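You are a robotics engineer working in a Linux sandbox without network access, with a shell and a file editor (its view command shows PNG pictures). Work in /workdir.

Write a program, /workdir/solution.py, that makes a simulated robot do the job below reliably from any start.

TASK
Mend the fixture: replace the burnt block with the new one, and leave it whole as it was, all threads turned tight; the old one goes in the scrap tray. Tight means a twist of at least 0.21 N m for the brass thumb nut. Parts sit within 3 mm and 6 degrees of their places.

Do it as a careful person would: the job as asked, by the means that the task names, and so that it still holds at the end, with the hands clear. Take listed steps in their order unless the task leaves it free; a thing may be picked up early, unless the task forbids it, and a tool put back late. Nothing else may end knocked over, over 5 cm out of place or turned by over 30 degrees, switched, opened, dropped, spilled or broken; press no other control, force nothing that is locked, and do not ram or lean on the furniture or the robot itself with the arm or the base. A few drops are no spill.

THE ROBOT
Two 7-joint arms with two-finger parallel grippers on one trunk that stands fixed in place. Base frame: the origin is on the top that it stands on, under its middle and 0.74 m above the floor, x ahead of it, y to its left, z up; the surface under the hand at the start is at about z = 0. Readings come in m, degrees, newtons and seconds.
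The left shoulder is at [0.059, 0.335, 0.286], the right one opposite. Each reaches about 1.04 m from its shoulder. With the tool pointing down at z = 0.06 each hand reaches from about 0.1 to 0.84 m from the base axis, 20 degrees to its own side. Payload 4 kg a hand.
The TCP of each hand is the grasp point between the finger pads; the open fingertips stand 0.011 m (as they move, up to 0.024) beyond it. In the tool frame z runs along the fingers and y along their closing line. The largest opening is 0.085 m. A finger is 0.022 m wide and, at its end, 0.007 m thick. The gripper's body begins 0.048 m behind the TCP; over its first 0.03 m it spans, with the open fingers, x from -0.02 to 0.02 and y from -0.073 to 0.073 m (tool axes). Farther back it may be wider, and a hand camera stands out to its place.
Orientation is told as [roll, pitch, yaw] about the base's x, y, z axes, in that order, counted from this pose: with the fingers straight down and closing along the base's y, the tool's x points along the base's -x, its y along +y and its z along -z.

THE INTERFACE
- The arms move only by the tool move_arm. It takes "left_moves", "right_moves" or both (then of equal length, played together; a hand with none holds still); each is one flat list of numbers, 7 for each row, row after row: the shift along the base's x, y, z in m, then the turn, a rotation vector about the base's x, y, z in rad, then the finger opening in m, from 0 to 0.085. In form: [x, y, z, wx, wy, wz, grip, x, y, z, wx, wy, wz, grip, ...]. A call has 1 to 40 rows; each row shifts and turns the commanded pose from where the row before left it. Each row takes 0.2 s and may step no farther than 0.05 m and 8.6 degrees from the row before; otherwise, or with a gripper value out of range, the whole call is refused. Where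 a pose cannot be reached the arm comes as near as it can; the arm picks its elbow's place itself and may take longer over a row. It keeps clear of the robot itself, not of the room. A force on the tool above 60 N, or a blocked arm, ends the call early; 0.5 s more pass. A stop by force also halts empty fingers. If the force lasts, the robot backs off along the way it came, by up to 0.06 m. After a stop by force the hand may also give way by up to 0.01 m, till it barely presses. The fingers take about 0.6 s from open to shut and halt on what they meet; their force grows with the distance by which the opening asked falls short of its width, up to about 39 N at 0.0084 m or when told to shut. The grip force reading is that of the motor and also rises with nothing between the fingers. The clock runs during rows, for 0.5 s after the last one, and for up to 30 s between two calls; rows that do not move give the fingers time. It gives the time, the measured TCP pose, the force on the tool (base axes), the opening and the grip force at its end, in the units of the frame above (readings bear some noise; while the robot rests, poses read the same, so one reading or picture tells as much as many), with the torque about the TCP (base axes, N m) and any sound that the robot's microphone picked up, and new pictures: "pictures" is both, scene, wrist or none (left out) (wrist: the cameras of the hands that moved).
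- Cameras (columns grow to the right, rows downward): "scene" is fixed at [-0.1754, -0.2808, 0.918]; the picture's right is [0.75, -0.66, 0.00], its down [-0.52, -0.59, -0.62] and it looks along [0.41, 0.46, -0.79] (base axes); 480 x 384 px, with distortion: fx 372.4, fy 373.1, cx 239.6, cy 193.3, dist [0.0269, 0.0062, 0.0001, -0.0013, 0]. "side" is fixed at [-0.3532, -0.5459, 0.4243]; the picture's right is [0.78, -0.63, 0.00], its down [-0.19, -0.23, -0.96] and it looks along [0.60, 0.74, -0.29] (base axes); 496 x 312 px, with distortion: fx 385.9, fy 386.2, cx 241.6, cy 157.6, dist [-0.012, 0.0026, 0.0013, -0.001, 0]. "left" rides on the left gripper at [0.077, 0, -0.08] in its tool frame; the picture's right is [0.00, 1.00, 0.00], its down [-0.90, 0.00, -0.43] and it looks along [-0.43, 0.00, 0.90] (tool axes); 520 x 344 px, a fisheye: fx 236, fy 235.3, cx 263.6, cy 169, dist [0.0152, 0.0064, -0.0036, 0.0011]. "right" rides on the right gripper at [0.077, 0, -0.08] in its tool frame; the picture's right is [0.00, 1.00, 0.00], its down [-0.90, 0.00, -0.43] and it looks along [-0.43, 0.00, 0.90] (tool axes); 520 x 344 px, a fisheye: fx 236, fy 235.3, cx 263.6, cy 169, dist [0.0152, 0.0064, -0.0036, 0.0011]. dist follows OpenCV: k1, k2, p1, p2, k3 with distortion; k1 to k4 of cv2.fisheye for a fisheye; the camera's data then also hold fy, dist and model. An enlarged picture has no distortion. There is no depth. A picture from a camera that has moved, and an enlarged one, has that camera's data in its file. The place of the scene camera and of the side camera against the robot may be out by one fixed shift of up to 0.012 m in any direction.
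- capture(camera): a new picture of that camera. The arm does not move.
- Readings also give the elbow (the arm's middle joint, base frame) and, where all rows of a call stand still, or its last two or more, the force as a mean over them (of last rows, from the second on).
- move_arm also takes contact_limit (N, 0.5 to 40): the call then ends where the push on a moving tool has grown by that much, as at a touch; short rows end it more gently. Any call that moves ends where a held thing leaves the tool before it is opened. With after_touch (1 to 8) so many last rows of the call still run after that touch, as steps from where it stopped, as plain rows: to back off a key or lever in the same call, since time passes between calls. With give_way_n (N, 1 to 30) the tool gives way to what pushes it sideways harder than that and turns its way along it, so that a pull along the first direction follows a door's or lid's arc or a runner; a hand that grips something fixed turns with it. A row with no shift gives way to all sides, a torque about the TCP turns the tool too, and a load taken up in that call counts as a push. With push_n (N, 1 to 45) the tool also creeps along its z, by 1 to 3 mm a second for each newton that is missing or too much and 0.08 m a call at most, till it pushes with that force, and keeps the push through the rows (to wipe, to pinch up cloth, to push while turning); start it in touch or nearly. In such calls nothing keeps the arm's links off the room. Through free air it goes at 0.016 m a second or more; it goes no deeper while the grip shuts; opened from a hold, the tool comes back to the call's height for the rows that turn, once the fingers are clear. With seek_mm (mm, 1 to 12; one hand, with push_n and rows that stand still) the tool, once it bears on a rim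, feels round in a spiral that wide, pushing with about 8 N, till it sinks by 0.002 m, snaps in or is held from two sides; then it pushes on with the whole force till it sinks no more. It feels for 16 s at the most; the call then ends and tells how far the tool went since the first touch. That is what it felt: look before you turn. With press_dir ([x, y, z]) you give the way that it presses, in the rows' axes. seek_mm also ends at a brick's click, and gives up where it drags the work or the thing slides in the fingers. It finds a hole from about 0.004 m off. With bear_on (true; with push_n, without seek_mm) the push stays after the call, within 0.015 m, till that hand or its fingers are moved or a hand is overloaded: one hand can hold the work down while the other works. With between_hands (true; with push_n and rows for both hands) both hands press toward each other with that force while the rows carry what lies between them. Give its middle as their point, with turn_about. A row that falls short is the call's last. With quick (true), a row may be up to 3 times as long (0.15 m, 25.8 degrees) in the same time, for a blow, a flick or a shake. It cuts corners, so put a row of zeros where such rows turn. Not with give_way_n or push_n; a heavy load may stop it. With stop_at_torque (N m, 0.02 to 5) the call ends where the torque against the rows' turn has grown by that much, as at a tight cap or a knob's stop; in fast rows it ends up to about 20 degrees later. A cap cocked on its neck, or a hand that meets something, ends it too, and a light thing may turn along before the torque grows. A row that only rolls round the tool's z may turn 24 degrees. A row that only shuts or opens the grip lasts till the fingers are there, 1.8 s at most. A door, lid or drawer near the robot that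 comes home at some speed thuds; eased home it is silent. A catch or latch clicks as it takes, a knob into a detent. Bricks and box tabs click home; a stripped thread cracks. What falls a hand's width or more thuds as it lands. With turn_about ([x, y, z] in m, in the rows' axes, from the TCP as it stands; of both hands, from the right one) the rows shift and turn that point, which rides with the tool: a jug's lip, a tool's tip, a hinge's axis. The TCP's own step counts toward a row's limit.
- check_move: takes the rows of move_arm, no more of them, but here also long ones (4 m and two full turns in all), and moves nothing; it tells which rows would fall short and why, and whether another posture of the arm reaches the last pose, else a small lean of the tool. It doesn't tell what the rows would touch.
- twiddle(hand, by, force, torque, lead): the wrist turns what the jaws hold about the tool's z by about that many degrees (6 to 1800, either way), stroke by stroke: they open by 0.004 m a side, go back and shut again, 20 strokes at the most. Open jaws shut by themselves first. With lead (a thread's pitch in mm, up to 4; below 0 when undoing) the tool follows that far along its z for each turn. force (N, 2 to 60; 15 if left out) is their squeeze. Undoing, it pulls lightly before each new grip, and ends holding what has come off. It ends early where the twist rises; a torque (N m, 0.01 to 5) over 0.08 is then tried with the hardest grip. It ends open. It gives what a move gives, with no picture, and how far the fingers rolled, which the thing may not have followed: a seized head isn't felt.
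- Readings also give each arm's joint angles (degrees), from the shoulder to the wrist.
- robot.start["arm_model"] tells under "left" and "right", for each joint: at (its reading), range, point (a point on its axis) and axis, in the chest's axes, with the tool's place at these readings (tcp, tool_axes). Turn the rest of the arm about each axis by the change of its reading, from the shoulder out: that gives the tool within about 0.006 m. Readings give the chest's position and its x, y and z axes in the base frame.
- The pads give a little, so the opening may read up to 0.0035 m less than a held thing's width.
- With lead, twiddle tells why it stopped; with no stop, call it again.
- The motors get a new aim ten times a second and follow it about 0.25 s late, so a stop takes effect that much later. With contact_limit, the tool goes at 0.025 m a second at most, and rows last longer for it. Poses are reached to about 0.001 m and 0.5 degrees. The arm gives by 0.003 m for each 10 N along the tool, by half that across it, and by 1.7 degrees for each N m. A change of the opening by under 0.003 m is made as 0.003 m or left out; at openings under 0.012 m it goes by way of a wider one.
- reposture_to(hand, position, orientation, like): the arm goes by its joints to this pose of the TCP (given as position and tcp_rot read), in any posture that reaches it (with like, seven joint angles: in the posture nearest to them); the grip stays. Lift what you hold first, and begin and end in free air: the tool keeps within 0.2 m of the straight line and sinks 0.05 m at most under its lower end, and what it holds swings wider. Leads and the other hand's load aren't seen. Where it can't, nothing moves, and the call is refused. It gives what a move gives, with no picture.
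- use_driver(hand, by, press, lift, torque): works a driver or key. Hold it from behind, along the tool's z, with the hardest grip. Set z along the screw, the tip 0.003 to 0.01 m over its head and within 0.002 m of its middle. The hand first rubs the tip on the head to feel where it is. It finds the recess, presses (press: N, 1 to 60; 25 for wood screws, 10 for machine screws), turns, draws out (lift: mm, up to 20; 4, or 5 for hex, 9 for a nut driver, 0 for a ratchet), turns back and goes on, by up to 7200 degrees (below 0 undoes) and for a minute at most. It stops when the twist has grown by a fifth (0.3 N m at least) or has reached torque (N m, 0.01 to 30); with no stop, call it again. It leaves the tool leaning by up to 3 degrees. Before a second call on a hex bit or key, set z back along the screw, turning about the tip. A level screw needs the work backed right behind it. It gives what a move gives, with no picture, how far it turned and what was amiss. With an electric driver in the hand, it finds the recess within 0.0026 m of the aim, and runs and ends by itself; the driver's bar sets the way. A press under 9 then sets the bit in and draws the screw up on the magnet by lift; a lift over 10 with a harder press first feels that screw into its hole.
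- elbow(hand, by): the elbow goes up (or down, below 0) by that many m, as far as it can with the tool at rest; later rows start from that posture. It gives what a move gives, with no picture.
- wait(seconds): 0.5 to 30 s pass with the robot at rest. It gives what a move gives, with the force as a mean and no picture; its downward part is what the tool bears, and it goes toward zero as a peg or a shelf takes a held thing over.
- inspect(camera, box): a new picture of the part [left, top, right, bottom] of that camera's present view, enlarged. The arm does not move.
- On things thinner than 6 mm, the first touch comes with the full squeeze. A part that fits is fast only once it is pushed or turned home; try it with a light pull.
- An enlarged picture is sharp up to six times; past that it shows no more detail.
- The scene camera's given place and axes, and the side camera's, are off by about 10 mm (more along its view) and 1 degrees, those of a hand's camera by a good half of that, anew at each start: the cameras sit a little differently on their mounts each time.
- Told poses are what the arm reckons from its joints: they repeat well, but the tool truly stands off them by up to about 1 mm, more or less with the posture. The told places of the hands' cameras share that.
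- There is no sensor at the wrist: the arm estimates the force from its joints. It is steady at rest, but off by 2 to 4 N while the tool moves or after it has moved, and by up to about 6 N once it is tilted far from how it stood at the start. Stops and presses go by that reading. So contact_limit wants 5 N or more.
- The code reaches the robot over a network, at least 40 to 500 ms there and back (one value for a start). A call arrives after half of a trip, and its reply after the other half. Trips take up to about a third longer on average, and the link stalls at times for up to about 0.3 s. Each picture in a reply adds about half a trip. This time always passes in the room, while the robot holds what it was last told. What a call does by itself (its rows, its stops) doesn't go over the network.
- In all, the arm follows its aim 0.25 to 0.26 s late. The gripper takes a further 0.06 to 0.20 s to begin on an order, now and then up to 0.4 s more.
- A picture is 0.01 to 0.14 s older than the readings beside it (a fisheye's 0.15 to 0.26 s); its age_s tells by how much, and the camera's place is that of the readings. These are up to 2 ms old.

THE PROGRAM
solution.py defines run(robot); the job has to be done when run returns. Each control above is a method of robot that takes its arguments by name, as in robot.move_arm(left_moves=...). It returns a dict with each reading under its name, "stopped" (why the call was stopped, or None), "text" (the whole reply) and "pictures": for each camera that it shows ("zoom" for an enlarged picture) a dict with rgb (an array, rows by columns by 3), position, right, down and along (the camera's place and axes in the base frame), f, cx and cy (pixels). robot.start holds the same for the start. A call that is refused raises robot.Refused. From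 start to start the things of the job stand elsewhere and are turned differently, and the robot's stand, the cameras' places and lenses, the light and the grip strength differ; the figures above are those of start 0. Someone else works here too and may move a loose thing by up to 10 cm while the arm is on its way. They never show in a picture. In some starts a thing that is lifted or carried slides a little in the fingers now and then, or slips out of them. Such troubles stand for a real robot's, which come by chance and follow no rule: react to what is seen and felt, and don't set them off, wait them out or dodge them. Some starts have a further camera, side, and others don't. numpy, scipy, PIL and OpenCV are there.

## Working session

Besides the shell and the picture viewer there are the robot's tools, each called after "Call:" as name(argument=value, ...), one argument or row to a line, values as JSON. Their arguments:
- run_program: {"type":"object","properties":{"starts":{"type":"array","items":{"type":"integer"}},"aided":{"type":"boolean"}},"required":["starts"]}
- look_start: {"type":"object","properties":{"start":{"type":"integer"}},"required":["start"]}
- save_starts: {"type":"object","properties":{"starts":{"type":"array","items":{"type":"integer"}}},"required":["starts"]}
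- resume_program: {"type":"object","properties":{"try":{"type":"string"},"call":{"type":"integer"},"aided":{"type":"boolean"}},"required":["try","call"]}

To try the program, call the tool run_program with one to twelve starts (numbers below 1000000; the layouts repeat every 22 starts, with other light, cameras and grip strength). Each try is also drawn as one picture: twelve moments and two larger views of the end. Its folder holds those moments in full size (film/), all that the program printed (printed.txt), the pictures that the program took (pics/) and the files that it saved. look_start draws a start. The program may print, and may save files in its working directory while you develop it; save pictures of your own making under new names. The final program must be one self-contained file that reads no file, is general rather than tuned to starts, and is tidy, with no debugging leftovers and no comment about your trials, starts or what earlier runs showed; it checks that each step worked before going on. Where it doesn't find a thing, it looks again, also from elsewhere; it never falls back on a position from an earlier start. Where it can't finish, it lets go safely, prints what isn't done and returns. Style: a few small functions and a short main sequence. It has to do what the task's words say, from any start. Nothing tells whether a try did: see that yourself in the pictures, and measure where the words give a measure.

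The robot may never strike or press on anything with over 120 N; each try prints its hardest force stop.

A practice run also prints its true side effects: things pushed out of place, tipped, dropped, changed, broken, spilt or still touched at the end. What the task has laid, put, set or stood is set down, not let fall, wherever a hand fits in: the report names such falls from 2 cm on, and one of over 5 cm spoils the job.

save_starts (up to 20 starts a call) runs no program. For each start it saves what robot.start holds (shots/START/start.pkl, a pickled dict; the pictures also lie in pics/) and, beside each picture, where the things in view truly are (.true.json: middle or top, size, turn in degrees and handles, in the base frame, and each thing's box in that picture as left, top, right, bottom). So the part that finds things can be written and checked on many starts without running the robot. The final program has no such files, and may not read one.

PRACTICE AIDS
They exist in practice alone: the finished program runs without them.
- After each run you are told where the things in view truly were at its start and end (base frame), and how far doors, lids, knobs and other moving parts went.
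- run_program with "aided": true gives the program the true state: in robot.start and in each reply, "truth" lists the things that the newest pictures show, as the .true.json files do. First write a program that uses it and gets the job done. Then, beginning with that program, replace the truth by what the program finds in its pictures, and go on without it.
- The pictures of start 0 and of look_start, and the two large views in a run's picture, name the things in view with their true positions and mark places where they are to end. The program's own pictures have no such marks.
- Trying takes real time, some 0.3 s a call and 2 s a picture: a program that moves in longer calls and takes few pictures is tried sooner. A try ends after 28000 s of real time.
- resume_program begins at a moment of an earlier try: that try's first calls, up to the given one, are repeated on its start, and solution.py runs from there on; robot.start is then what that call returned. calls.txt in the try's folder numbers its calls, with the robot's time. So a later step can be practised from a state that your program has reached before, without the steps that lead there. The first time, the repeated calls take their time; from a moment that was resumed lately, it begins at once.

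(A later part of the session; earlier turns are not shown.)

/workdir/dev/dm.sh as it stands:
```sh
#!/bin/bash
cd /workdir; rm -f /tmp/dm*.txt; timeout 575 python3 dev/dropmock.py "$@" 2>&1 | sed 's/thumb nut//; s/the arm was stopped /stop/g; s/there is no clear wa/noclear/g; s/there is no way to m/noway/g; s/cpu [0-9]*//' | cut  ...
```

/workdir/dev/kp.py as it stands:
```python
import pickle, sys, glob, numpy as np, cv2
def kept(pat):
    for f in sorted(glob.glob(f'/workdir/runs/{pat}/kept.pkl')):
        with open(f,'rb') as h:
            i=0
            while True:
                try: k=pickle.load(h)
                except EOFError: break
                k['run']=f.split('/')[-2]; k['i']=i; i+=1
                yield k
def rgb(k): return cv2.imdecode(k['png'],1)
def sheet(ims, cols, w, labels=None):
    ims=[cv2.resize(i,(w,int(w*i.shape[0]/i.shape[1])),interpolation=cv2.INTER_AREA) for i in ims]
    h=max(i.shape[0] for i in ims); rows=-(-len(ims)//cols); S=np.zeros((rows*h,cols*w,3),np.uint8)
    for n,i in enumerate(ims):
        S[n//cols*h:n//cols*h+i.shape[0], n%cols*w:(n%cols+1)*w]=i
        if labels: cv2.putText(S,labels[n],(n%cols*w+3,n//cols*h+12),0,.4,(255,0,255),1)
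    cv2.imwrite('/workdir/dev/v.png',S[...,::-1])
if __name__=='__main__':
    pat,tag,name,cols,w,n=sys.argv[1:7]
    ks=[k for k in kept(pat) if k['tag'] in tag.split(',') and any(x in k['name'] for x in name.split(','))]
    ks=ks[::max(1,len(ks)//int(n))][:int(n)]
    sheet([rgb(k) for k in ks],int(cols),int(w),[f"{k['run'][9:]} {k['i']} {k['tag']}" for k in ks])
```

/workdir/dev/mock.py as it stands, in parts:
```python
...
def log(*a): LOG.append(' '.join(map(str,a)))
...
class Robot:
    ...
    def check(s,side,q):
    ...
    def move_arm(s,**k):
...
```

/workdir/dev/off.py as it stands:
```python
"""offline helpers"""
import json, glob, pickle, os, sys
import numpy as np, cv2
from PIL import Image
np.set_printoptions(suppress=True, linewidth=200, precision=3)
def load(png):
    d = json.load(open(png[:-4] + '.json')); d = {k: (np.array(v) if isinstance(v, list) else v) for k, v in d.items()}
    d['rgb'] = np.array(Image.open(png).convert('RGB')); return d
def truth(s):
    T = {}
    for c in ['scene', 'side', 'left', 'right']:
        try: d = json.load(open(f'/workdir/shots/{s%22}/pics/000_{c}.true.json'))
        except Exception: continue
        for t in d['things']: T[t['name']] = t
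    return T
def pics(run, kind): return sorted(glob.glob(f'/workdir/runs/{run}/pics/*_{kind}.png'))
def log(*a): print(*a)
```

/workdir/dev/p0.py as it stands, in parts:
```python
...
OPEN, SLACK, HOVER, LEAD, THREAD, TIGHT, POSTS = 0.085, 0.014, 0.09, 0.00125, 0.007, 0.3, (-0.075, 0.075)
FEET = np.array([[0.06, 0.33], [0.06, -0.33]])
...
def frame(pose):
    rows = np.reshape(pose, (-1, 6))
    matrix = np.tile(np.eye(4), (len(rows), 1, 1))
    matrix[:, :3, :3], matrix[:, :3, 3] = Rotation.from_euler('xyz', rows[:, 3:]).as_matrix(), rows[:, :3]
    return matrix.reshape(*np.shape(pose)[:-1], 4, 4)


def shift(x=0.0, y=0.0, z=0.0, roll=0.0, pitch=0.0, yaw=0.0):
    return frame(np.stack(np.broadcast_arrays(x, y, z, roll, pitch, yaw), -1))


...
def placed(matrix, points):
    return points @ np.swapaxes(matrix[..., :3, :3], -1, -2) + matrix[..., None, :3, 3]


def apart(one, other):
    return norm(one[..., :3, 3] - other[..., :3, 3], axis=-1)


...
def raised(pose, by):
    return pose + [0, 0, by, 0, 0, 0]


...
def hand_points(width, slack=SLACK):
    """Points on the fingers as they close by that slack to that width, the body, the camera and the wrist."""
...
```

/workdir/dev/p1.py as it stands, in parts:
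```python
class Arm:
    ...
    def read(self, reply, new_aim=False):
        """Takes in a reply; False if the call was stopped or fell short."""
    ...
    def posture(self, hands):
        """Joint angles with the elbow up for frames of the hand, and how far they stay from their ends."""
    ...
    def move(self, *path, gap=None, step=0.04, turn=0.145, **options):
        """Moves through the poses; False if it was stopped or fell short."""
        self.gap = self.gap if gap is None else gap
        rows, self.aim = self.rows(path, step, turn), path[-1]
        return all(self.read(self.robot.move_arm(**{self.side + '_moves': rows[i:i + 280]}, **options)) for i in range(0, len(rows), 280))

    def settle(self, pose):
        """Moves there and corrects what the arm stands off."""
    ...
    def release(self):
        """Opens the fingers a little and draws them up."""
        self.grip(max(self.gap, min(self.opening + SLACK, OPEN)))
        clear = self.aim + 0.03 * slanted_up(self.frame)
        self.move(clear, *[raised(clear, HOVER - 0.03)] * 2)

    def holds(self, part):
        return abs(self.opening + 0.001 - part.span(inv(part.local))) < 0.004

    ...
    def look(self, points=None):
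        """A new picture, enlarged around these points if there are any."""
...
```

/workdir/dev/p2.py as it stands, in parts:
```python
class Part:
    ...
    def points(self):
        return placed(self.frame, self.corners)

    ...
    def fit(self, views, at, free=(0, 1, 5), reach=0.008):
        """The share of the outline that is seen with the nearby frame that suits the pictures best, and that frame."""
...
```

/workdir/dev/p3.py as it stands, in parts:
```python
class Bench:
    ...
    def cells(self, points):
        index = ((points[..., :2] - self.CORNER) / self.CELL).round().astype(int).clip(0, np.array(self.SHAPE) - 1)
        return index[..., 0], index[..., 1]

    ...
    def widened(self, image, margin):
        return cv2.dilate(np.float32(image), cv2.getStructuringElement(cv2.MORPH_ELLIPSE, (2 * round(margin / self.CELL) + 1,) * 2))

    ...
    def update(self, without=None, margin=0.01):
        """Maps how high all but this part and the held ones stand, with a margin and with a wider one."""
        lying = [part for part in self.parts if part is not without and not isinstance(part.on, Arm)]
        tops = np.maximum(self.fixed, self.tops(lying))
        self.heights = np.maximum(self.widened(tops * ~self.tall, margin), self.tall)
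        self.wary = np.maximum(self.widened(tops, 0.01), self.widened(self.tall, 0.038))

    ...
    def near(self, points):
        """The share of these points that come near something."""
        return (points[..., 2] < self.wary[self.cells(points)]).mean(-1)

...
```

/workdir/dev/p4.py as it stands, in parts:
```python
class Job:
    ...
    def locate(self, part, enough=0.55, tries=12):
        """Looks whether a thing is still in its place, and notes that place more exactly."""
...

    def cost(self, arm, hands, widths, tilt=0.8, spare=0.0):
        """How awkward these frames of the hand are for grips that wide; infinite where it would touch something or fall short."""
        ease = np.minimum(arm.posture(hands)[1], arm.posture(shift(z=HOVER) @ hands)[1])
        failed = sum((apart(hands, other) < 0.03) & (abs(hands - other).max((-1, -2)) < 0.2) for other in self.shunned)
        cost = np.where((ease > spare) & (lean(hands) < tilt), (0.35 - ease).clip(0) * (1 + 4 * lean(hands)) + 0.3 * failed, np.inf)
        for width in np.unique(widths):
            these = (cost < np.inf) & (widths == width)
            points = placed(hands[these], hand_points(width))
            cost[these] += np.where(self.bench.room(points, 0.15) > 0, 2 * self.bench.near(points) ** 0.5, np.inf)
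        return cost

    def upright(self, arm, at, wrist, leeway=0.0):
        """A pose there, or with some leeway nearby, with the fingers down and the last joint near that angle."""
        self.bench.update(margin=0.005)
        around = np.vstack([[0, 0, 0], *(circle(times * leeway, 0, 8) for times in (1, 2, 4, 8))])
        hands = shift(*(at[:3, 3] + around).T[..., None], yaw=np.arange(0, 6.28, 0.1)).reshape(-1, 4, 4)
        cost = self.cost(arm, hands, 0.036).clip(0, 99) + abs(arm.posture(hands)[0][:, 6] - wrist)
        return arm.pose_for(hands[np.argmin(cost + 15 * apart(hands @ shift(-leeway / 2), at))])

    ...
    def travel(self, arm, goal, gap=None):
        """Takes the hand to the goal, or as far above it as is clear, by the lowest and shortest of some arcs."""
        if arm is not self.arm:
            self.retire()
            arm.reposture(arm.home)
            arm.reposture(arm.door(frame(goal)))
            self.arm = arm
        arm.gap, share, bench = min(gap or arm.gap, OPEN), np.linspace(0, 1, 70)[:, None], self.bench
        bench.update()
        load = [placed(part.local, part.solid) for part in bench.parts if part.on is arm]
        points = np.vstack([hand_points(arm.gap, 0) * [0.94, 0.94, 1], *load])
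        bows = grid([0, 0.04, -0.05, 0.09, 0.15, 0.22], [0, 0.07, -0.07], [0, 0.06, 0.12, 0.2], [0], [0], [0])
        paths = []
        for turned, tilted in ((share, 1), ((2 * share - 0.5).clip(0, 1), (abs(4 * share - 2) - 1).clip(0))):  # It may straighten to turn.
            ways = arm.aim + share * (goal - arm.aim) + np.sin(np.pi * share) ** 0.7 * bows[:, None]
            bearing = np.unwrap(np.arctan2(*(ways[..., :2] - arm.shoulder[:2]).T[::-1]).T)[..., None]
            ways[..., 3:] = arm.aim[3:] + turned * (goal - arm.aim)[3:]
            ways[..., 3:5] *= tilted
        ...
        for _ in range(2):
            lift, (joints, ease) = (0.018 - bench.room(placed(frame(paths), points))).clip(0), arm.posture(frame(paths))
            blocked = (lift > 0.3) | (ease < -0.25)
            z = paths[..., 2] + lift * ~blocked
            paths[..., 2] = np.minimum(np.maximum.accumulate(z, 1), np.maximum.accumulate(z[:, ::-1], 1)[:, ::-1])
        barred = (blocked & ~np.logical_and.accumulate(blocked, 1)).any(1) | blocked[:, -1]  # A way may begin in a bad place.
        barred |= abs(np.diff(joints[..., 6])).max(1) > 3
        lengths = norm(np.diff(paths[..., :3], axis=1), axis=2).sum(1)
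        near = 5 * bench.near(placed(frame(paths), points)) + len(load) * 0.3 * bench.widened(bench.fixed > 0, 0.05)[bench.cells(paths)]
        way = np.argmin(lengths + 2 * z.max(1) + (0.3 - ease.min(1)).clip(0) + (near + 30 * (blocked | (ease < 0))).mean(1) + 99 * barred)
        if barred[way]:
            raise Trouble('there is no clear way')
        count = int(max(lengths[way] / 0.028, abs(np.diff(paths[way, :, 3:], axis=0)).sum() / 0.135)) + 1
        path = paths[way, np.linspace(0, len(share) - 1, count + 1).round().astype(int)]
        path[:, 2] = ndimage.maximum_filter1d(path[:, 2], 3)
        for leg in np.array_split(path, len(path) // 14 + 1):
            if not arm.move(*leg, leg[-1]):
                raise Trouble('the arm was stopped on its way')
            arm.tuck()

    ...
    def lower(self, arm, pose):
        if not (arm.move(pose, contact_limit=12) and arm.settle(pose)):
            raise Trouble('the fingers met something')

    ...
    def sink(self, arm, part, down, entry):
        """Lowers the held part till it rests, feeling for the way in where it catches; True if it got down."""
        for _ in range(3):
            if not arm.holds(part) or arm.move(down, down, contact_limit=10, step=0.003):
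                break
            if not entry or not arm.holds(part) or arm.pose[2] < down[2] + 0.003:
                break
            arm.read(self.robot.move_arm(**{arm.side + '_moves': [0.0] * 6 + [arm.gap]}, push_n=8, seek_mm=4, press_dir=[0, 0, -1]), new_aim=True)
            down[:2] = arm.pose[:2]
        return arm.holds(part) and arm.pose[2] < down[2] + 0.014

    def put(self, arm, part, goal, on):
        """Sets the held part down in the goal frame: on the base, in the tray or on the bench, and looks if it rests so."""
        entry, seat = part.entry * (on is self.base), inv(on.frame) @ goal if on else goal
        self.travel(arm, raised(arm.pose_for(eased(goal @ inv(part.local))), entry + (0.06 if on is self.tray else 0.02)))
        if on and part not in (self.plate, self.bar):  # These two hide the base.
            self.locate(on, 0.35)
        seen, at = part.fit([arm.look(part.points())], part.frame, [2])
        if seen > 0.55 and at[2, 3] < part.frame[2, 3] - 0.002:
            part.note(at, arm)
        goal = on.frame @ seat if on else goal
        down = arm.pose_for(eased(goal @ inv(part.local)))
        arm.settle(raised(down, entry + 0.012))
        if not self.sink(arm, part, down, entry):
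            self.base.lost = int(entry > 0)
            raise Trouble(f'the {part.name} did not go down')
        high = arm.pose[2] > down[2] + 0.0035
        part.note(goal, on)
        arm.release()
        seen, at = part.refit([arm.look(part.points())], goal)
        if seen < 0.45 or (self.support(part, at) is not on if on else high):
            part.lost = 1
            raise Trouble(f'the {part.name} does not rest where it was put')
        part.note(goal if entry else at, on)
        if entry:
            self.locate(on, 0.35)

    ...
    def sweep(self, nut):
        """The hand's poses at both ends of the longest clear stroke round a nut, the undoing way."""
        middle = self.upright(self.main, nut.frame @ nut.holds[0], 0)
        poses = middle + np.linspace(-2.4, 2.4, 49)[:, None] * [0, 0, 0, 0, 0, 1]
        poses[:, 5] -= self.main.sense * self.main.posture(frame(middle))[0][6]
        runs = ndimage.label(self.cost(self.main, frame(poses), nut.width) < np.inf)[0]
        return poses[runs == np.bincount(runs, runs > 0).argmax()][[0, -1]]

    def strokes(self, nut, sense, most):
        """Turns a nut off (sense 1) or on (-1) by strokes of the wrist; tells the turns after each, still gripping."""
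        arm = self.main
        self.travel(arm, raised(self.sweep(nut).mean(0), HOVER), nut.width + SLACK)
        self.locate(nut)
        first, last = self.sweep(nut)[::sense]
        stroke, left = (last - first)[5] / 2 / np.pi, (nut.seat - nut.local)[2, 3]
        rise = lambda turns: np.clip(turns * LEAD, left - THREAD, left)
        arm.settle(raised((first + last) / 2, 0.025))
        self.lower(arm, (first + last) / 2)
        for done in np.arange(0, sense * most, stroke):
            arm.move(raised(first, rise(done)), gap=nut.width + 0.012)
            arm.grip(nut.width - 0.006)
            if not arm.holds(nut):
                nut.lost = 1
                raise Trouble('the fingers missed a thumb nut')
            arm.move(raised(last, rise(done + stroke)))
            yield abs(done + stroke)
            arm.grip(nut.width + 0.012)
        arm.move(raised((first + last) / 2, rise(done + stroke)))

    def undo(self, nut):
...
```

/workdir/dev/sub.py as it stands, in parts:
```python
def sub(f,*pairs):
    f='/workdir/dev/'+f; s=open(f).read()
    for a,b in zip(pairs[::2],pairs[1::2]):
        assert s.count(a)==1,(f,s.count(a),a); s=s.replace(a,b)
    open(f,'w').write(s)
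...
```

```bash
cd /workdir; sed -n 632,636p runs/028_start63/log.txt | cut -c1-150; sed -n 791,795p runs/028_start62/log.txt | cut -c1-150; sed -n 1160,1175p runs/028_start76/log.txt | sed 's/ q \[[^]]*\]//; s/  */ /g' | cut -c1-250; cat dev/ld.py
```

```text
   r 606 955.1 [ 309.8 -499.1   40.1] [-0.4  0.8 90.1] F [ 0.5 -0.8  0.4] T 0.0 o 20.0 35.8 q [-33  30   2 134  -1  16 -55] stopped in row 4 (right ha
   r 607 956.7 [ 310.1 -497.8   40.9] [-0.1  0.3 90.1] F [1.8 0.7 3.8] T -0.03 o 33.5 0.0 q [-33  30   1 134  -1  16 -54] 
   r 608 958.1 [ 309.2 -497.7  129.4] [-0.1 -0.1 90.2] F [1.9 1.3 0.7] T -0.08 o 33.5 0.0 q [-33  15   2 128  -1  37 -54] 
refit put 1 spacer [ 311 -499   15] lean 0 e [-1.8  0.7  0. ] tilt 0 by [ 0.8 -1.2  0. ] seen 0.91
TROUBLE the spacer does not rest where it was put | spacer [ 310 -498   15] lean 0 e [-1.  -0.5  0. ] tilt 0
   l 769 1098.7 [257.1 744.   36. ] [  0.1  -0.2 -45. ] F [-3.2  0.   1.7] T -0.01 o 36.0 36.7 q [-64  41   2 104  -2  35 -68] stopped in row 5 (left 
   l 770 1099.9 [257.2 744.2  36. ] [  0.1  -0.2 -45.1] F [-2.2  0.9  0.4] T 0.02 o 49.9 0.0 q [-64  41   2 104  -2  35 -68] 
   l 771 1101.4 [257.3 744.3 126.4] [  0.2  -0.2 -45.1] F [-0.6  0.1  0.2] T -0.07 o 49.9 0.1 q [-63  32   3 100  -2  49 -68] 
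refit put 1 press bar [257 743  13] lean 0 e [-1.   0.6 -0. ] yaw 0.0 tilt 0 by [-0.5 -1.6  0. ] seen 1.0
TROUBLE the press bar does not rest where it was put | press bar [258 745  13] lean 0 e [-1.5 -1.   0. ] yaw 0.0 tilt 0
 r 1114 1900.1 [ 208. -347.6 177.2] [ 0.5 -14.3 -162.5] F [ 4.7 -8.2 -2.7] T 0.68 o 52.2 34.4 
 r 1115 1902.1 [ 208. -347.5 177.2] [ 0.4 -14.3 -162.5] F [ 4.4 -8.6 -2.9] T 0.77 o 52.2 42.0 
 r 1116 1906.6 [197.9 -79.6 193. ] [ -0.3 -15.5 -73.7] F [-0.2 -1. -0.8] T 0.07 o 52.8 42.0 
 r 1117 1908.8 [200.7 -81.5 192.7] [ -0.1 -15.3 -72.4] F [-0.4 -0.3 -0.7] T 0.11 o 52.8 42.8 
 r 1118 1911.0 [200.4 -81.4 192.5] [ -0.1 -15.2 -72.4] F [-0.4 -1. 0. ] T 0.12 o 52.8 43.5 
fit put 1 nest plate [202 -86 181] lean 0 e [ 1. -1.5 -7.1] yaw 2.4 tilt 9 by [0. 0. 6.3] seen 0.09
 r 1120 1913.0 [200.8 -80.8 177.3] [ 0.3 -15. -72. ] F [-0.8 -1.5 1.8] T 0.15 o 52.5 42.8 
 r 1121 1915.4 [201.2 -80.1 164.7] [ -0.1 -15. -71.8] F [-0.6 -0.5 -0.4] T 0.13 o 52.2 43.0 stopped in row 7 (right hand): CONTACT
 r 1122 1920.7 [200.2 -79. 148. ] [ 0.1 -16.3 -72.9] F [ 0.3 -0.3 1.1] T 0.08 o 52.2 42.5 !seek stopped in row 1 (right hand): it sank and bears again, or is held from two sides the right tool went since the first touch: [-0.0009, 0.0006, -0.0116]
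 r 1123 1922.2 [200.1 -79.1 147.3] [ 0.1 -16.2 -72.8] F [ 0.7 -0.6 0.4] T 0.08 o 52.2 42.7 stopped in row 3 (right hand): CONTACT
 r 1124 1928.5 [199.2 -79.6 134.9] [ 0.8 -15.6 -73.1] F [ 0.5 -0.8 -0.6] T 0.04 o 52.2 43.3 !seek stopped in row 1 (right hand): it sank and bears again, or is held from two sides the right tool went since the first touch: [-0.0008, -0.0005, -0.0124]
 r 1125 1930.1 [199.3 -79.5 132.9] [ 0.8 -15.7 -73.2] F [ 0.6 0.5 -4.4] T -0.01 o 52.2 41.9 stopped in row 3 (right hand): CONTACT
 r 1126 1937.7 [199.6 -79.5 123.3] [ 0.9 -15.8 -73. ] F [ 1.3 -0.7 1.2] T 0.06 o 52.2 42.8 !seek stopped in row 1 (right hand): it sank and bears again, or is held from two sides the right tool went since the first touch: [0.0001, 0.0, -0.0098]
TROUBLE the nest plate did not go down | nest plate [201 -85 106] lean 1 e [ 1.5 -1.3 0.3] yaw -0.2 tilt 6
 r 1127 1939.2 [199.2 -79.8 194. ] [ 0.9 -16.2 -73.1] F [ 0. -0.6 -2.1] T 0.12 o 52.2 42.8 
== bring nest plate 1939.2
import sys,types; sys.path.insert(0,'/workdir/dev')
from kp import *
np.set_printoptions(suppress=True, linewidth=200, precision=3)
for f in ('p0','p1','p2','p3','p4'): exec(compile(open(f'/workdir/dev/{f}.py').read(),f,'exec'))
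def view(k):
    p=dict(k['picture']); p['rgb']=rgb(k); return View(p,types.SimpleNamespace(mount=k['mount'],bench_colour=k['colour']))
JOBPARTS=None
def parts():
    r=types.SimpleNamespace(start=pickle.load(open('/workdir/shots/0/start.pkl','rb'))); j=Job(r)
    return {p.name:p for p in [j.tray,j.base,j.new,*j.riders]}
PART=parts()
NAMES = {'nest plate': 'blue nest plate', 'spacer': 'black spacer', 'thumb nut': 'brass thumb nut'}
RISE = {'fixture base': 0.019, 'new block': 0.003, 'burnt block': 0.003, 'nest plate': 0.002, 'press bar': -0.013, 'thumb nut': -0.0027}
def drawn(v,part,at,cls=False):
    im=(np.dstack([v.classes[part.colour].clip(0,1)*255]*3) if cls else v.picture['rgb']).astype(np.uint8).copy(); e=v.edges(part,at,0.001); m=abs(v.misfit(e,at))<0.0007
    for p,c,g in zip(v.project(placed(at,e[0])),e[3],m): cv2.circle(im,tuple(int(x) for x in p),3,(0,255,0) if c>.6 and g else (255,0,0) if c>.6 else (0,128,255),-1)
    return im
```

```bash
cd /workdir; sed -n 629,632p runs/028_start63/log.txt | sed 's/  */ /g' | cut -c1-220; sed -n 789,791p runs/028_start62/log.txt | sed 's/  */ /g'| cut -c1-220; sed -n 1147,1160p runs/028_start76/log.txt | sed 's/ q \[[^]]*\]//; s/  */ /g' | cut -c1-200; sed -n 1212,1232p runs/028_start76/log.txt | grep -v '^   ' | cut -c1-200
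```

```text
fit put 1 spacer [ 310 -498 55] lean 0 e [-1.2 -0.4 0.8] tilt 0 by [ 0. 0. -1.1] seen 0.41
 r 604 952.7 [ 309.6 -496.8 42.5] [-0.2 -0.3 89.9] F [-0.3 1.5 -0.8] T -0.07 o 20.0 35.7 q [-34 30 0 133 -2 17 -54] 
 r 605 953.7 [ 310.2 -497.6 42.4] [-0.2 -0.2 89.9] F [ 0.2 1.9 -1.4] T -0.08 o 20.0 35.2 q [-34 30 0 133 -2 17 -54] 
 r 606 955.1 [ 309.8 -499.1 40.1] [-0.4 0.8 90.1] F [ 0.5 -0.8 0.4] T 0.0 o 20.0 35.8 q [-33 30 2 134 -1 16 -55] stopped in row 4 (right hand): CONTACT
fit put 1 press bar [258 745 39] lean 0 e [-1.7 -0.2 0.1] yaw 0.1 tilt 0 by [ 0. 0. -5.9] seen 0.22
 l 768 1096.9 [257.4 744.6 42.3] [ 0.2 -0.2 -45.1] F [-2.4 -0.1 -1.5] T -0.01 o 36.0 36.4 q [-64 40 2 103 -2 36 -68] 
 l 769 1098.7 [257.1 744. 36. ] [ 0.1 -0.2 -45. ] F [-3.2 0. 1.7] T -0.01 o 36.0 36.7 q [-64 41 2 104 -2 35 -68] stopped in row 5 (left hand): CONTACT
FOUND nest plate [ 207 -462 6] lean 0 e [-0.9 -0.5 0. ] yaw -0.6 tilt 0
plan 2 right from [ 0.21 -0.47 0.02 0. -0.26 2.38] to [ 0.2 -0.08 0.1 0. -0.26 -1.26]
 r 1103 1880.9 [ 245.9 -461.5 164.6] [ -0.2 -6.8 -157.7] F [-1. -0.5 1.4] T 0.01 o 66.1 0.1 
 r 1104 1884.5 [ 210.7 -466.2 118.4] [ 0.1 -15. 136.5] F [0.1 0. 0.8] T 0.29 o 66.1 0.0 
refit locate 1 nest plate [ 207 -462 6] lean 0 e [-0.5 -1. 0. ] yaw -0.6 tilt 0 by [-0.4 0.5 0. ] seen 0.97
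 r 1106 1886.6 [ 210.5 -464.8 43.4] [ 0.1 -15.1 136.6] F [-0.5 -0.3 1.4] T 0.15 o 66.1 0.0 
 r 1107 1888.0 [ 209.7 -465.9 43.1] [ 0.1 -15. 136.6] F [0.1 0.2 1.4] T 0.19 o 66.1 0.0 
 r 1108 1889.3 [ 210.3 -466. 42.6] [ 0.1 -15. 136.6] F [-0.2 0.1 1.3] T 0.22 o 66.1 0.1 
refit locate 1 nest plate [ 207 -462 6] lean 0 e [-0.8 -0.7 0. ] yaw -0.6 tilt 0 by [ 0.2 -0.3 0. ] seen 1.0
 r 1110 1891.6 [ 210.8 -466. 23.1] [ 0.1 -15.1 136.6] F [ 0.9 -1.2 1. ] T 0.19 o 66.1 0.0 
 r 1111 1892.9 [ 210.9 -466.2 23.3] [ 0.1 -15. 136.6] F [ 0.9 -1. 1.1] T 0.2 o 66.1 0.1 
 r 1112 1894.5 [ 210.9 -466.1 23.4] [ 0.1 -15. 136.6] F [ 1.1 -1.2 0.7] T 0.2 o 52.2 34.1 
 r 1113 1895.8 [ 210.7 -465.9 35.5] [ 0.1 -15. 136.6] F [-0.4 -0.5 -0.4] T 0.07 o 52.2 34.1 
 r 1114 1900.1 [ 208. -347.6 177.2] [ 0.5 -14.3 -162.5] F [ 4.7 -8.2 -2.7] T 0.68 o 52.2 34.4 
plan 2 right from [ 0.21 -0.46  0.02  0.   -0.26  2.37] to [ 0.2  -0.08  0.1   0.   -0.26 -1.26]
refit locate 1 nest plate [ 204 -461    6] lean 0 e [-1.1 -0.7  0. ] yaw -0.8 tilt 0 by [-0.1 -0.3  0. ] seen 1.0
refit locate 1 nest plate [ 204 -461    6] lean 0 e [-1.2 -0.6  0. ] yaw -0.7 tilt 0 by [ 0.  -0.1  0. ] seen 0.88
fit put 1 nest plate [202 -86 167] lean 0 e [ 1.5 -0.6 -1. ] yaw -0.7 tilt 0 by [0.  0.  0.4] seen 0.29
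```

```bash
cd /workdir/dev; cat sub.py; rm -rf old7; mkdir old7; cp p?.py old7/; python3 - <<'E'
from sub import *
sub('p4.py',
'''    def cost(self, arm, hands, widths, tilt=0.8, spare=0.0):
''','''    def failures(self, hands):
        """How often the present step has failed with the hand about there."""
        return sum((apart(hands, other) < 0.03) & (abs(hands - other).max((-1, -2)) < 0.2) for other in self.shunned)

    def cost(self, arm, hands, widths, tilt=0.8, spare=0.0):
''',
'''        failed = sum((apart(hands, other) < 0.03) & (abs(hands - other).max((-1, -2)) < 0.2) for other in self.shunned)
''','',
'+ 0.3 * failed, np.inf)','+ 0.3 * self.failures(hands), np.inf)',
'load = [placed(part.local, part.solid) for','load = [placed(part.local, part.solid * [1.1, 1.1, 1]) for',
'''        near = 5 * bench.near(placed(frame(paths), points)) + len(load) * 0.3 * bench.widened(bench.fixed > 0, 0.05)[bench.cells(paths)]
        way = np.argmin(lengths + 2 * z.max(1) + (0.3 - ease.min(1)).clip(0) + (near + 30 * (blocked | (ease < 0))).mean(1) + 99 * barred)
''','''        risk = 3 * bench.near(placed(frame(paths), points)) ** 0.5 + len(load) * 0.3 * bench.widened(bench.fixed > 0, 0.05)[bench.cells(paths)]
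        risk += 30 * (blocked | (ease < 0)) + 5 * self.failures(frame(paths))
        way = np.argmin(lengths + 2 * z.max(1) + (0.3 - ease.min(1)).clip(0) + risk.mean(1) + 99 * barred)
''',
'''            if not arm.move(*leg, leg[-1]):
''','''            if not arm.move(*leg, leg[-1]):
                self.shunned.insert(0, arm.frame)
''',
'''            if not arm.holds(part) or arm.move(down, down, contact_limit=10, step=0.003):
                break
            if not entry or not arm.holds(part) or arm.pose[2] < down[2] + 0.003:
                break
            arm.read(self.robot.move_arm(**{arm.side + '_moves': [0.0] * 6 + [arm.gap]}, push_n=8, seek_mm=4, press_dir=[0, 0, -1]), new_aim=True)
            down[:2] = arm.pose[:2]
''','''            if not arm.holds(part) or arm.move(down, down, contact_limit=10, step=0.003) or arm.pose[2] < down[2] + 0.003:
                break
            if entry and arm.holds(part):
                arm.read(self.robot.move_arm(**{arm.side + '_moves': [0.0] * 6 + [arm.gap]}, push_n=8, seek_mm=4, press_dir=[0, 0, -1]), new_aim=True)
                down[:2] = arm.pose[:2]
''',
'''        poses[:, 5] -= self.main.sense * self.main.posture(frame(middle))[0][6]
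''','''        poses[:, 5] -= self.main.sense * self.main.posture(frame(middle))[0][6]
        self.bench.update(nut)
''',
'''        arm.release()
        seen, at = nut.fit([arm.look(nut.points())], nut.frame, (0, 1))
''','''        arm.release()
        self.locate(nut)
        seen, at = nut.fit([arm.look(nut.points())], nut.frame, (0, 1))
''')
E
cat mockjob.py; sed -n 1,200p mock.py
```

```text
def sub(f,*pairs):
    f='/workdir/dev/'+f; s=open(f).read()
    for a,b in zip(pairs[::2],pairs[1::2]):
        assert s.count(a)==1,(f,s.count(a),a); s=s.replace(a,b)
    open(f,'w').write(s)
def between(f,start,end,new):
    f='/workdir/dev/'+f; s=open(f).read(); a=s.index(start); b=s.index(end,a) if end else len(s)
    open(f,'w').write(s[:a]+new+s[b:])
# exec: J = surveyed job for RUN with the true places
import sys; sys.path.insert(0,'/workdir/dev')
exec(open('/workdir/dev/mock.py').read().split("def one(run)")[0])
def surveyed(run):
    start=int(run.split('start')[1]); r=Robot(run,start); T=truth(start); J=Job(r); r.job=J; J.survey()
    for part,name in ((J.tray,'scrap tray'),(J.base,'fixture base'),(J.new,'new block')):
        t=T[name]; c=t.get('centre',t.get('top')); part.note(shift(c[0],c[1],yaw=np.radians(t['yaw']))@part.lies[0])
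    return J
import sys,re,time,types; sys.path.insert(0,'/workdir/dev')
from off import *
from multiprocessing import Pool
LOG=[]
os.chdir('/tmp')
for f in ('p0','p1','p2','p3','p4','dbg'): exec(compile(open(f'/workdir/dev/{f}.py').read(),f,'exec'))
def log(*a): LOG.append(' '.join(map(str,a)))
Arm.look=Arm.look.__wrapped__; Part.fit=lambda p,views,at,*a,**k:(1,at)
class Robot:
    class Refused(Exception): pass
    def __init__(s,run,start):
        s.start=pickle.load(open(f'/workdir/shots/{start%22}/start.pkl','rb')); s.st=dict(s.start); s.run=run; s.job=None
        from kin import Kin
        s.kin={h:Kin(s.start,h) for h in ('left','right')}; s.q={h:np.radians(s.start[h+'_joint angles']) for h in s.kin}; s.events=[]; s.dev=[0]; s.front=0.382 if start%22 in (6,12,18) else 0.432
    def reply(s,side,text=''):
        s.st[side+'_joint angles']=np.degrees(s.q[side]); s.st['text']='chest axes'+text; return dict(s.st)
    def check(s,side,q):
        k=s.kin[side]; P=k.fk(q)[2]; e,w=P[3],P[5]; out=[]
        over=(q<k.lim[:,0])|(q>k.lim[:,1])
        if over.any(): out.append(f'LIMIT{over.argmax()+1}')
        line=np.vstack([np.linspace(P[1],e,12),np.linspace(e,w,12)])
        if ((abs(line[:,1])<0.025)&(line[:,0]<0.005)).any(): out.append('MAST')
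        if ((line[:,0]>s.front-0.05)&(line[:,2]>0.25)&(line[:,2]<0.65)).any(): out.append('CAB')
        if line[12:,2].min()<0.15 or e[2]<0.33: out.append('LOW')
        if (norm(line[:,:2]-FEET[1 if side=='left' else 0],axis=1)<0.11).any(): out.append('COL')
        return out
    def move_arm(s,**k):
        side='left' if 'left_moves' in k else 'right'; rows=np.reshape(k[side+'_moves'],(-1,7)); assert len(rows)<=40
        assert (norm(rows[:,:3],axis=1)<=0.05).all() and (norm(rows[:,3:6],axis=1)<=0.15).all(), rows
        R=Rotation.from_euler('xyz',s.st[side+'_tcp_rot'],degrees=True); p=np.array(s.st[side+'_position']); text=''; K=s.kin[side]
        for r in rows:
            R1,p1=Rotation.from_rotvec(r[3:6])*R,p+r[:3]
            q=K.step(s.q[side],p1,R1.as_matrix()@np.diag([-1.,1,-1]),2) if r[:6].any() else s.q[side]
            bad=s.check(side,q) if s.job.main else []
            if bad:
                s.events.append(bad[0]); log('EVENT',bad,side,p1.round(3),R1.as_euler('xyz',degrees=True).round(),np.degrees(q).round()); text='out of reach'; break
            R,p,s.q[side]=R1,p1,q
        s.st[side+'_position']=p; s.st[side+'_tcp_rot']=R.as_euler('xyz',degrees=True); s.st['time']+=0.2*len(rows)+0.8
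        s.st[side+'_opening']=rows[-1,6]+0.008
        return s.reply(side,text)
    def reposture_to(s,hand,position,orientation,like):
        q0,p0=s.q[hand],np.array(s.st[hand+'_position'])
        s.q[hand]=s.kin[hand].step(np.radians(like),np.array(position),Rotation.from_euler('xyz',orientation,degrees=True).as_matrix()@np.diag([-1.,1,-1]))
        if norm(p0-position)<0.002 and s.job.main:
            d=s.kin[hand].fk((q0+s.q[hand])/2)[0]-p0; s.dev.append(norm(d)); log('recentre',np.degrees(q0).round(),(d*1000).round(1))
            if norm(d)>0.015: s.events.append('DEV'); log('EVENT DEV')
        s.st[hand+'_position']=np.array(position); s.st[hand+'_tcp_rot']=orientation; s.st['time']+=5; return s.reply(hand)
    def twiddle(s,hand,**k): return dict(s.reply(hand),stopped='rose to the torque')
    def capture(s,camera): return {'pictures':{camera:load(pics(s.run,camera)[1 if s.run<'013' else 1])}}
def one(run):
    start=int(run.split('start')[1]); LOG.clear(); r=Robot(run,start); T=truth(start); t0=time.time(); errs=[]
    init=Job.__init__
    def init2(self,robot): init(self,robot); r.job=self
    def calibrate(self,thing,arm):
        arm.calibrated=True
        if thing is not self.base: return True
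        for part,name in ((self.tray,'scrap tray'),(self.base,'fixture base'),(self.new,'new block')):
            t=T[name]; c=t.get('centre',t.get('top')); errs.append(f"{norm(part.frame[:2,3]-c[:2])*1000:.0f}/{(np.degrees(pose_of(part.frame)[5])-t['yaw']+90)%180-90:.0f}")
            part.note(shift(c[0],c[1],yaw=np.radians(t['yaw']))@part.lies[0])
        self.travel(self.main,self.upright(self.main,self.base.frame@shift(z=0.19),0),OPEN); return True
    look=Arm.look
    Job.__init__=init2; Job.calibrate=calibrate; Job.locate=lambda *a:True
    Arm.look=lambda s,points=None: look(s) if points is None else types.SimpleNamespace(fit=lambda p,at,*a,**k:(at,1))
    import io,contextlib,traceback
    out=io.StringIO()
    with contextlib.redirect_stdout(out):
        try: globals()['run'](r)
        except Exception as e: print(repr(e)[:100],[(f.name,f.lineno) for f in traceback.extract_tb(e.__traceback__)][-3:])
    b=r.job.bench; b.update(); im=np.dstack([np.clip(b.heights/0.15,0,1)*255,b.bare*120,(b.heights>0)*90]).astype(np.uint8)[::-1,::-1][20:260,20:620]; Image.fromarray(im).save(f'/tmp/mock{start:02d}.png')
    open(f'/tmp/mock{start}.txt','w').write('\n'.join(LOG))
    plans=[l.split() for l in LOG if l.startswith('plan')]
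    tilts=[round(np.degrees(max(abs(float(v)) for v in re.findall(r'-?\d+\.\d*',l)[3:5]+re.findall(r'-?\d+\.\d*',l)[9:11]))) if 'from' in l else '-' for l in LOG if l.startswith('plan')]
    return f"{start} {''.join(l[2][0] for l in plans)} {[t for t in tilts if t]} {errs} {r.events[:5]} rc {len(r.dev)} {max(r.dev)*1000:.0f} {[l for l in LOG if l.startswith('main')][0][:7]} {out.getvalue().strip()} cpu {time.time()-t0:.0f}"
if __name__=='__main__':
    runs=[os.path.basename(d) for a in sys.argv[1:] for d in sorted(glob.glob('/workdir/runs/'+a))]
    with Pool(2,maxtasksperchild=1) as p:
        for o in p.imap(one,runs): print(o)
```

```bash
cd /workdir/dev; python3 - <<'E'
from sub import *
sub('mock.py',
'''            bad=s.check(side,q) if s.job.main else []
''','''            bad=s.check(side,q) if s.job.main else []
            H=np.eye(4); H[:3,:3]=R1.as_matrix(); H[:3,3]=p1; pts=placed(H,HP); d=norm(pts[:,:2]-FEET[1 if side=='left' else 0],axis=1)
            if ((d<0.060)&(pts[:,2]>0.225)).any(): bad.append('SHO')
            for part in s.job.bench.parts:
                if part.on in s.job.arms and part.on.side==side and norm(placed(H@part.local,part.solid)[:,None,:2]-FEET,axis=2).min()<0.06 and p1[2]>0.08: s.events.append('LOAD'); log('EVENT LOAD',p1.round(3))
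''',
'class Robot:','HP=hand_points(0.085,0)\nclass Robot:',
'''        arm.calibrated=True
        if thing is not self.base: return True
''','''        end=0.7*thing.corners[:,0].max()
        for x,z,wrist in ((0, 0.19, 0), (0, 0.19, 2.1), (-end, 0.16, 1), (end, 0.16, -1), (0, 0.19, -2.1)):
            self.travel(arm, self.upright(arm, shift(z=z) @ thing.frame @ shift(x), wrist, 0.01), OPEN)
        arm.calibrated=True
        if thing is not self.base: return True
''',
'''        self.travel(self.main,self.upright(self.main,self.base.frame@shift(z=0.19),0),OPEN); return True''',
'''        errs.append([round(np.degrees(np.ptp(self.sweep(n)[:,5]))) for n in self.nuts]); return True''')
E
cd ..; time python3 dev/mock.py $(cat dev/all.txt) 2>&1 | cut -c1-220 | sed 's/the arm was stopped on its way/stop/g'
```

```text
22 llrnrrrnrrrrrrrrrr [15, 15, '-', '-', 15, 15, 15] ['8/2', '10/3', '8/6', [275, 275]] [] rc 36 9 main ri t 1213.6000000000004 troubles [] cpu 38
23 llllrrrrrrrrrrrrrr [30] ['5/2', '5/-1', '4/-0', [275, 275]] ['MAST', 'MAST'] rc 32 5 main ri t 1208.4000000000008 troubles ['stop', 'stop'] cpu 44
46 lllllllllllllll [30] ['18/1', '12/2', '11/-3', [275, 275]] [] rc 16 3 main le t 994.4000000000019 troubles [] cpu 40
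25 rrllllllllllllll [] ['4/2', '8/-2', '2/-1', [275, 275]] [] rc 20 4 main le t 1073.600000000002 troubles [] cpu 45
26 rrllllllllllllll [30] ['9/-2', '5/-3', '10/-3', [275, 275]] [] rc 29 8 main le t 1149.800000000001 troubles [] cpu 47
27 llrrrrrrrrrrrrrr [] ['6/2', '2/-1', '4/7', [275, 275]] [] rc 29 5 main ri t 1135.2000000000012 troubles [] cpu 45
28 llrrrrrrrrrrrrrr [15, 15, 30] ['10/-0', '8/-1', '8/6', [275, 275]] [] rc 39 6 main ri t 1215.0000000000002 troubles [] cpu 46
29 lllllllllllllll [15] ['13/2', '22/1', '17/-2', [275, 275]] [] rc 14 5 main le t 1008.2000000000014 troubles [] cpu 39
30 llrrrrrrrrrrrrrr [30] ['6/2', '6/1', '22/-6', [275, 275]] [] rc 28 8 main ri t 1149.8000000000009 troubles [] cpu 46
31 llrrrrrrrrrrrrrr [15] ['7/2', '16/-2', '10/-0', [149, 275]] [] rc 35 8 main ri t 1201.9999999999995 troubles [] cpu 46
32 lllllllllllllll [30] ['18/-4', '11/2', '8/-2', [275, 275]] [] rc 30 5 main le t 1087.2000000000016 troubles [] cpu 39
33 lllllllllllllll [15] ['6/2', '17/-2', '9/3', [275, 275]] [] rc 30 5 main le t 1076.4000000000015 troubles [] cpu 40
34 llrnrrrrrrrrrrrrr ['-'] ['5/2', '12/1', '7/0', [275, 275]] [] rc 45 10 main ri t 1260.5999999999995 troubles [] cpu 44
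35 llrrrrrrrrrrrrrr [] ['9/2', '5/3', '7/3', [275, 275]] [] rc 31 4 main ri t 1143.8000000000006 troubles [] cpu 45
36 llllllllllllll [] ['6/2', '9/0', '11/-7', [275, 275]] [] rc 21 4 main le t 995.4000000000013 troubles [] cpu 39
37 rrrrrrrrrrrrrrr [30] ['17/-0', '14/1', '11/0', [132, 275]] [] rc 39 4 main ri t 1166.8000000000002 troubles [] cpu 41
38 llrrrrrrrrrrrrrr [] ['23/-0', '19/2', '19/1', [155, 275]] [] rc 33 9 main ri t 1185.4000000000008 troubles [] cpu 46
17 llrrrrrrrrrrrrrr [15, 15] ['17/2', '22/-2', '14/-5', [275, 275]] [] rc 22 5 main ri t 1086.0000000000016 troubles [] cpu 45
40 rrllllllllllllll [] ['18/2', '4/1', '11/-1', [275, 275]] [] rc 25 6 main le t 1119.4000000000008 troubles [] cpu 48
41 llrrrrrrrrrrrrrr [] ['3/2', '6/2', '5/-7', [275, 206]] [] rc 41 7 main ri t 1226.2000000000003 troubles [] cpu 45
21 llrrrrrrrrrrrrrr [] ['11/2', '8/-1', '10/1', [275, 172]] [] rc 23 10 main ri t 1112.2000000000016 troubles [] cpu 40
real	7m56.713s
user	13m41.613s
sys	1m5.533s
```

```bash
cd /workdir/dev; python3 - <<'E'
from sub import *
sub('p4.py',
'''        stroke, left = (last - first)[5] / 2 / np.pi, (nut.seat - nut.local)[2, 3]
''','''        middle, stroke, left = (first + last) / 2, (last - first)[5] / 2 / np.pi, (nut.seat - nut.local)[2, 3]
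''',
'''        arm.settle(raised((first + last) / 2, 0.025))
        self.lower(arm, (first + last) / 2)
''','''        arm.settle(raised(middle, 0.025))
        self.lower(arm, middle)
''',
'''        arm.move(raised((first + last) / 2, rise(done + stroke)))
''','''        arm.move(raised(first.clip(middle - 1, middle + 1), rise(done + stroke)))
''')
E
cat dropmock.py; cd ..; dev/dm.sh 025_start22,025_start28,025_start32,026_start35 spacer,block,plate 3
```

```text
"""Planner-only test: drops parts at random places and lies, counts the steps to recover."""
import sys; sys.argv, ARGS = sys.argv[:1], sys.argv[1:]
exec(open('/workdir/dev/mock.py').read().split("def one(run)")[0])
NAMESEL, N, SEED = ARGS[1].split(','), int(ARGS[2]), int(ARGS[3]) if len(ARGS) > 3 else 0
class Stop(Exception): pass
def one(run):
    start=int(run.split('start')[1]); r=Robot(run,start); T=truth(start); rng=np.random.default_rng(start+SEED)
    job=Job(r); r.job=job; job.survey(); look=Arm.look
    for part,name in ((job.tray,'scrap tray'),(job.base,'fixture base'),(job.new,'new block')):
        t=T[name]; c=t.get('centre',t.get('top')); part.note(shift(c[0],c[1],yaw=np.radians(t['yaw']))@part.lies[0])
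    for a in job.arms: a.calibrated=True
    Job.locate=lambda *a:True; Arm.look=lambda s,points=None: None
    def find(self,part):
        if part.lost and STATE['troubles'][-1:] and 'no way' in STATE['troubles'][-1]: STATE['troubles']+=['']; raise Stop()
        part.lost=0
    Job.find=find
    job.travel(job.main,job.upright(job.main,job.base.frame@shift(z=0.19),0),OPEN); job.keep_room(); job.insist(job.stage,job.new)
    steps=[(p,) for p in [*job.nuts,job.bar,*job.spacers,job.plate]]+[(job.burnt,tray_places(job.burnt),job.tray)]+[(p,p.seat@p.turns,job.base) for p in [job.new,job.plate,*job.spacers,job.bar,*job.nuts]]
    out=[]
    for part,*where in steps:
        snap=lambda:[(p,p.on,p.local.copy()) for p in job.bench.parts]
        def restore(s):
            for p,on,l in s: p.on,p.local,p.lost=on,l,0
        a=part.frame; s0=snap(); job.insist(job.bring,part,*where); b=part.frame; s1=snap()
        for _ in range(N*any(n in part.name for n in NAMESEL)):
            restore(s0); job.bench.update(part,0); lie=int(rng.integers(len(part.lies)))
            for _ in range(200):
                u=rng.random(); xy=a[:2,3]*u+b[:2,3]*(1-u)+rng.normal(0,0.04,2); F=shift(*xy,yaw=rng.uniform(0,6.28))@part.lies[lie]
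                if job.bench.heights[job.bench.cover(placed(F,part.corners),0.002)].max()==0: break
            else: continue
            part.note(F); LOG.clear(); t=time.time(); STATE['troubles']=[]; r.events.clear()
            gap=ndimage.distance_transform_edt(job.bench.heights==0)[job.bench.cover(placed(F,part.corners))].min()*2.5
            try: job.insist(job.bring,part,*where); res='ok'
            except (Trouble,Stop) as e: res='FAIL '+str(e)[:24]
            n=sum(l.startswith('== bring') for l in LOG)
            out.append((part.name,lie,res,n,f"{start} {part.name} {'back' if where else 'off'} lie {lie} at {xy.round(3)} yaw {pose_of(F@inv(part.lies[lie]))[5]:.2f} gap {gap:.0f} n {n} {res} cpu {time.time()-t:.0f} {[x[:20] for x in STATE['troubles'][:2]]} {r.events[:4]}"))
            if res!='ok' or n>3 or r.events: open(f'/tmp/dm{start}_{len(out)}.txt','w').write(out[-1][-1]+'\n'+'\n'.join(LOG))
            if part.on in job.arms or res!='ok': job.arm.reposture(job.arm.door(job.base.frame))
        restore(s1)
    return out
if __name__=='__main__':
    runs=[os.path.basename(d) for a in ARGS[0].split(',') for d in sorted(glob.glob('/workdir/runs/'+a))]; res=[]
    with Pool(2,maxtasksperchild=1) as p:
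        for o in p.imap(one,runs):
            res+=o
            for x in o:
                if x[2]!='ok' or x[3]>4 or not x[-1].endswith('[]'): print(x[-1],flush=True)
    for key in sorted({x[:2] for x in res}): print(key,''.join(str(min(x[3],9)) if x[2]=='ok' else 'F' for x in res if x[:2]==key))
22 burnt block back lie 1 at [0.232 0.088] yaw -0.47 gap 6 n 2 FAIL   ['noway', ''] []
22 burnt block back lie 3 at [ 0.228 -0.043] yaw 2.95 gap 5 n 6 ok  ['stop', 'stop'] ['CAB', 'MAST']
28 spacer off lie 1 at [0.299 0.091] yaw -0.59 gap 8 n 2 FAIL   ['noway', ''] []
28 burnt block back lie 1 at [ 0.024 -0.12 ] yaw -1.48 gap 20 n 5 ok  ['noclear', 'stop'] ['LIMIT7']
28 burnt block back lie 2 at [ 0.107 -0.086] yaw 1.60 gap 5 n 3 FAIL   ['noway', ''] ['SHO']
28 new block back lie 1 at [0.206 0.292] yaw 2.80 gap 9 n 4 ok  ['stop'] ['MAST']
28 new block back lie 1 at [0.212 0.206] yaw 0.92 gap 5 n 2 FAIL   ['noway', ''] []
28 spacer back lie 1 at [0.281 0.043] yaw -0.84 gap 18 n 2 FAIL   ['noway', ''] []
28 spacer back lie 1 at [0.284 0.112] yaw 1.17 gap 20 n 2 FAIL   ['noway', ''] []
28 spacer back lie 1 at [ 0.269 -0.275] yaw 0.53 gap 36 n 16 FAIL nocleary  ['noclear', 'noclear'] []
32 spacer off lie 1 at [ 0.227 -0.224] yaw -2.51 gap 12 n 16 FAIL stopon i  ['stop', 'stop'] ['MAST', 'MAST', 'MAST', 'MAST']
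32 spacer off lie 1 at [0.127 0.032] yaw -0.57 gap 8 n 2 FAIL   ['noway', ''] []
32 nest plate off lie 0 at [ 0.113 -0.159] yaw 1.93 gap 12 n 2 FAIL   ['noway', ''] []
32 new block back lie 2 at [ 0.175 -0.281] yaw 0.66 gap 49 n 16 FAIL nocleary  ['noclear', 'noclear'] []
32 nest plate back lie 0 at [ 0.101 -0.238] yaw 2.57 gap 23 n 2 FAIL   ['noway', ''] []
32 spacer back lie 1 at [0.205 0.147] yaw -2.83 gap 17 n 3 ok  ['stop'] ['MAST']
32 spacer back lie 1 at [0.168 0.04 ] yaw -1.39 gap 5 n 16 FAIL stopon i  ['stop', 'stop'] ['MAST', 'MAST', 'MAST', 'MAST']
35 nest plate off lie 0 at [0.107 0.178] yaw -1.66 gap 8 n 2 FAIL   ['noway', ''] []
35 burnt block back lie 2 at [ 0.18 -0.03] yaw -2.44 gap 4 n 3 ok  ['stop'] ['MAST']
35 burnt block back lie 2 at [ 0.3   -0.084] yaw -2.13 gap 12 n 3 ok  ['stop'] ['MAST']
35 new block back lie 3 at [ 0.178 -0.071] yaw 1.60 gap 22 n 3 ok  [] ['DEV']
('burnt block', 0) 1111
('burnt block', 1) 3F5
('burnt block', 2) F332
('burnt block', 3) 6
('nest plate', 0) 11111111111111F1F111F111
('new block', 0) 2121
('new block', 1) 34F4
('new block', 2) 2F2
('new block', 3) 3
('spacer', 0) 111111111111111111111111
('spacer', 1) 2212433322F1FFFFF33F2333
```

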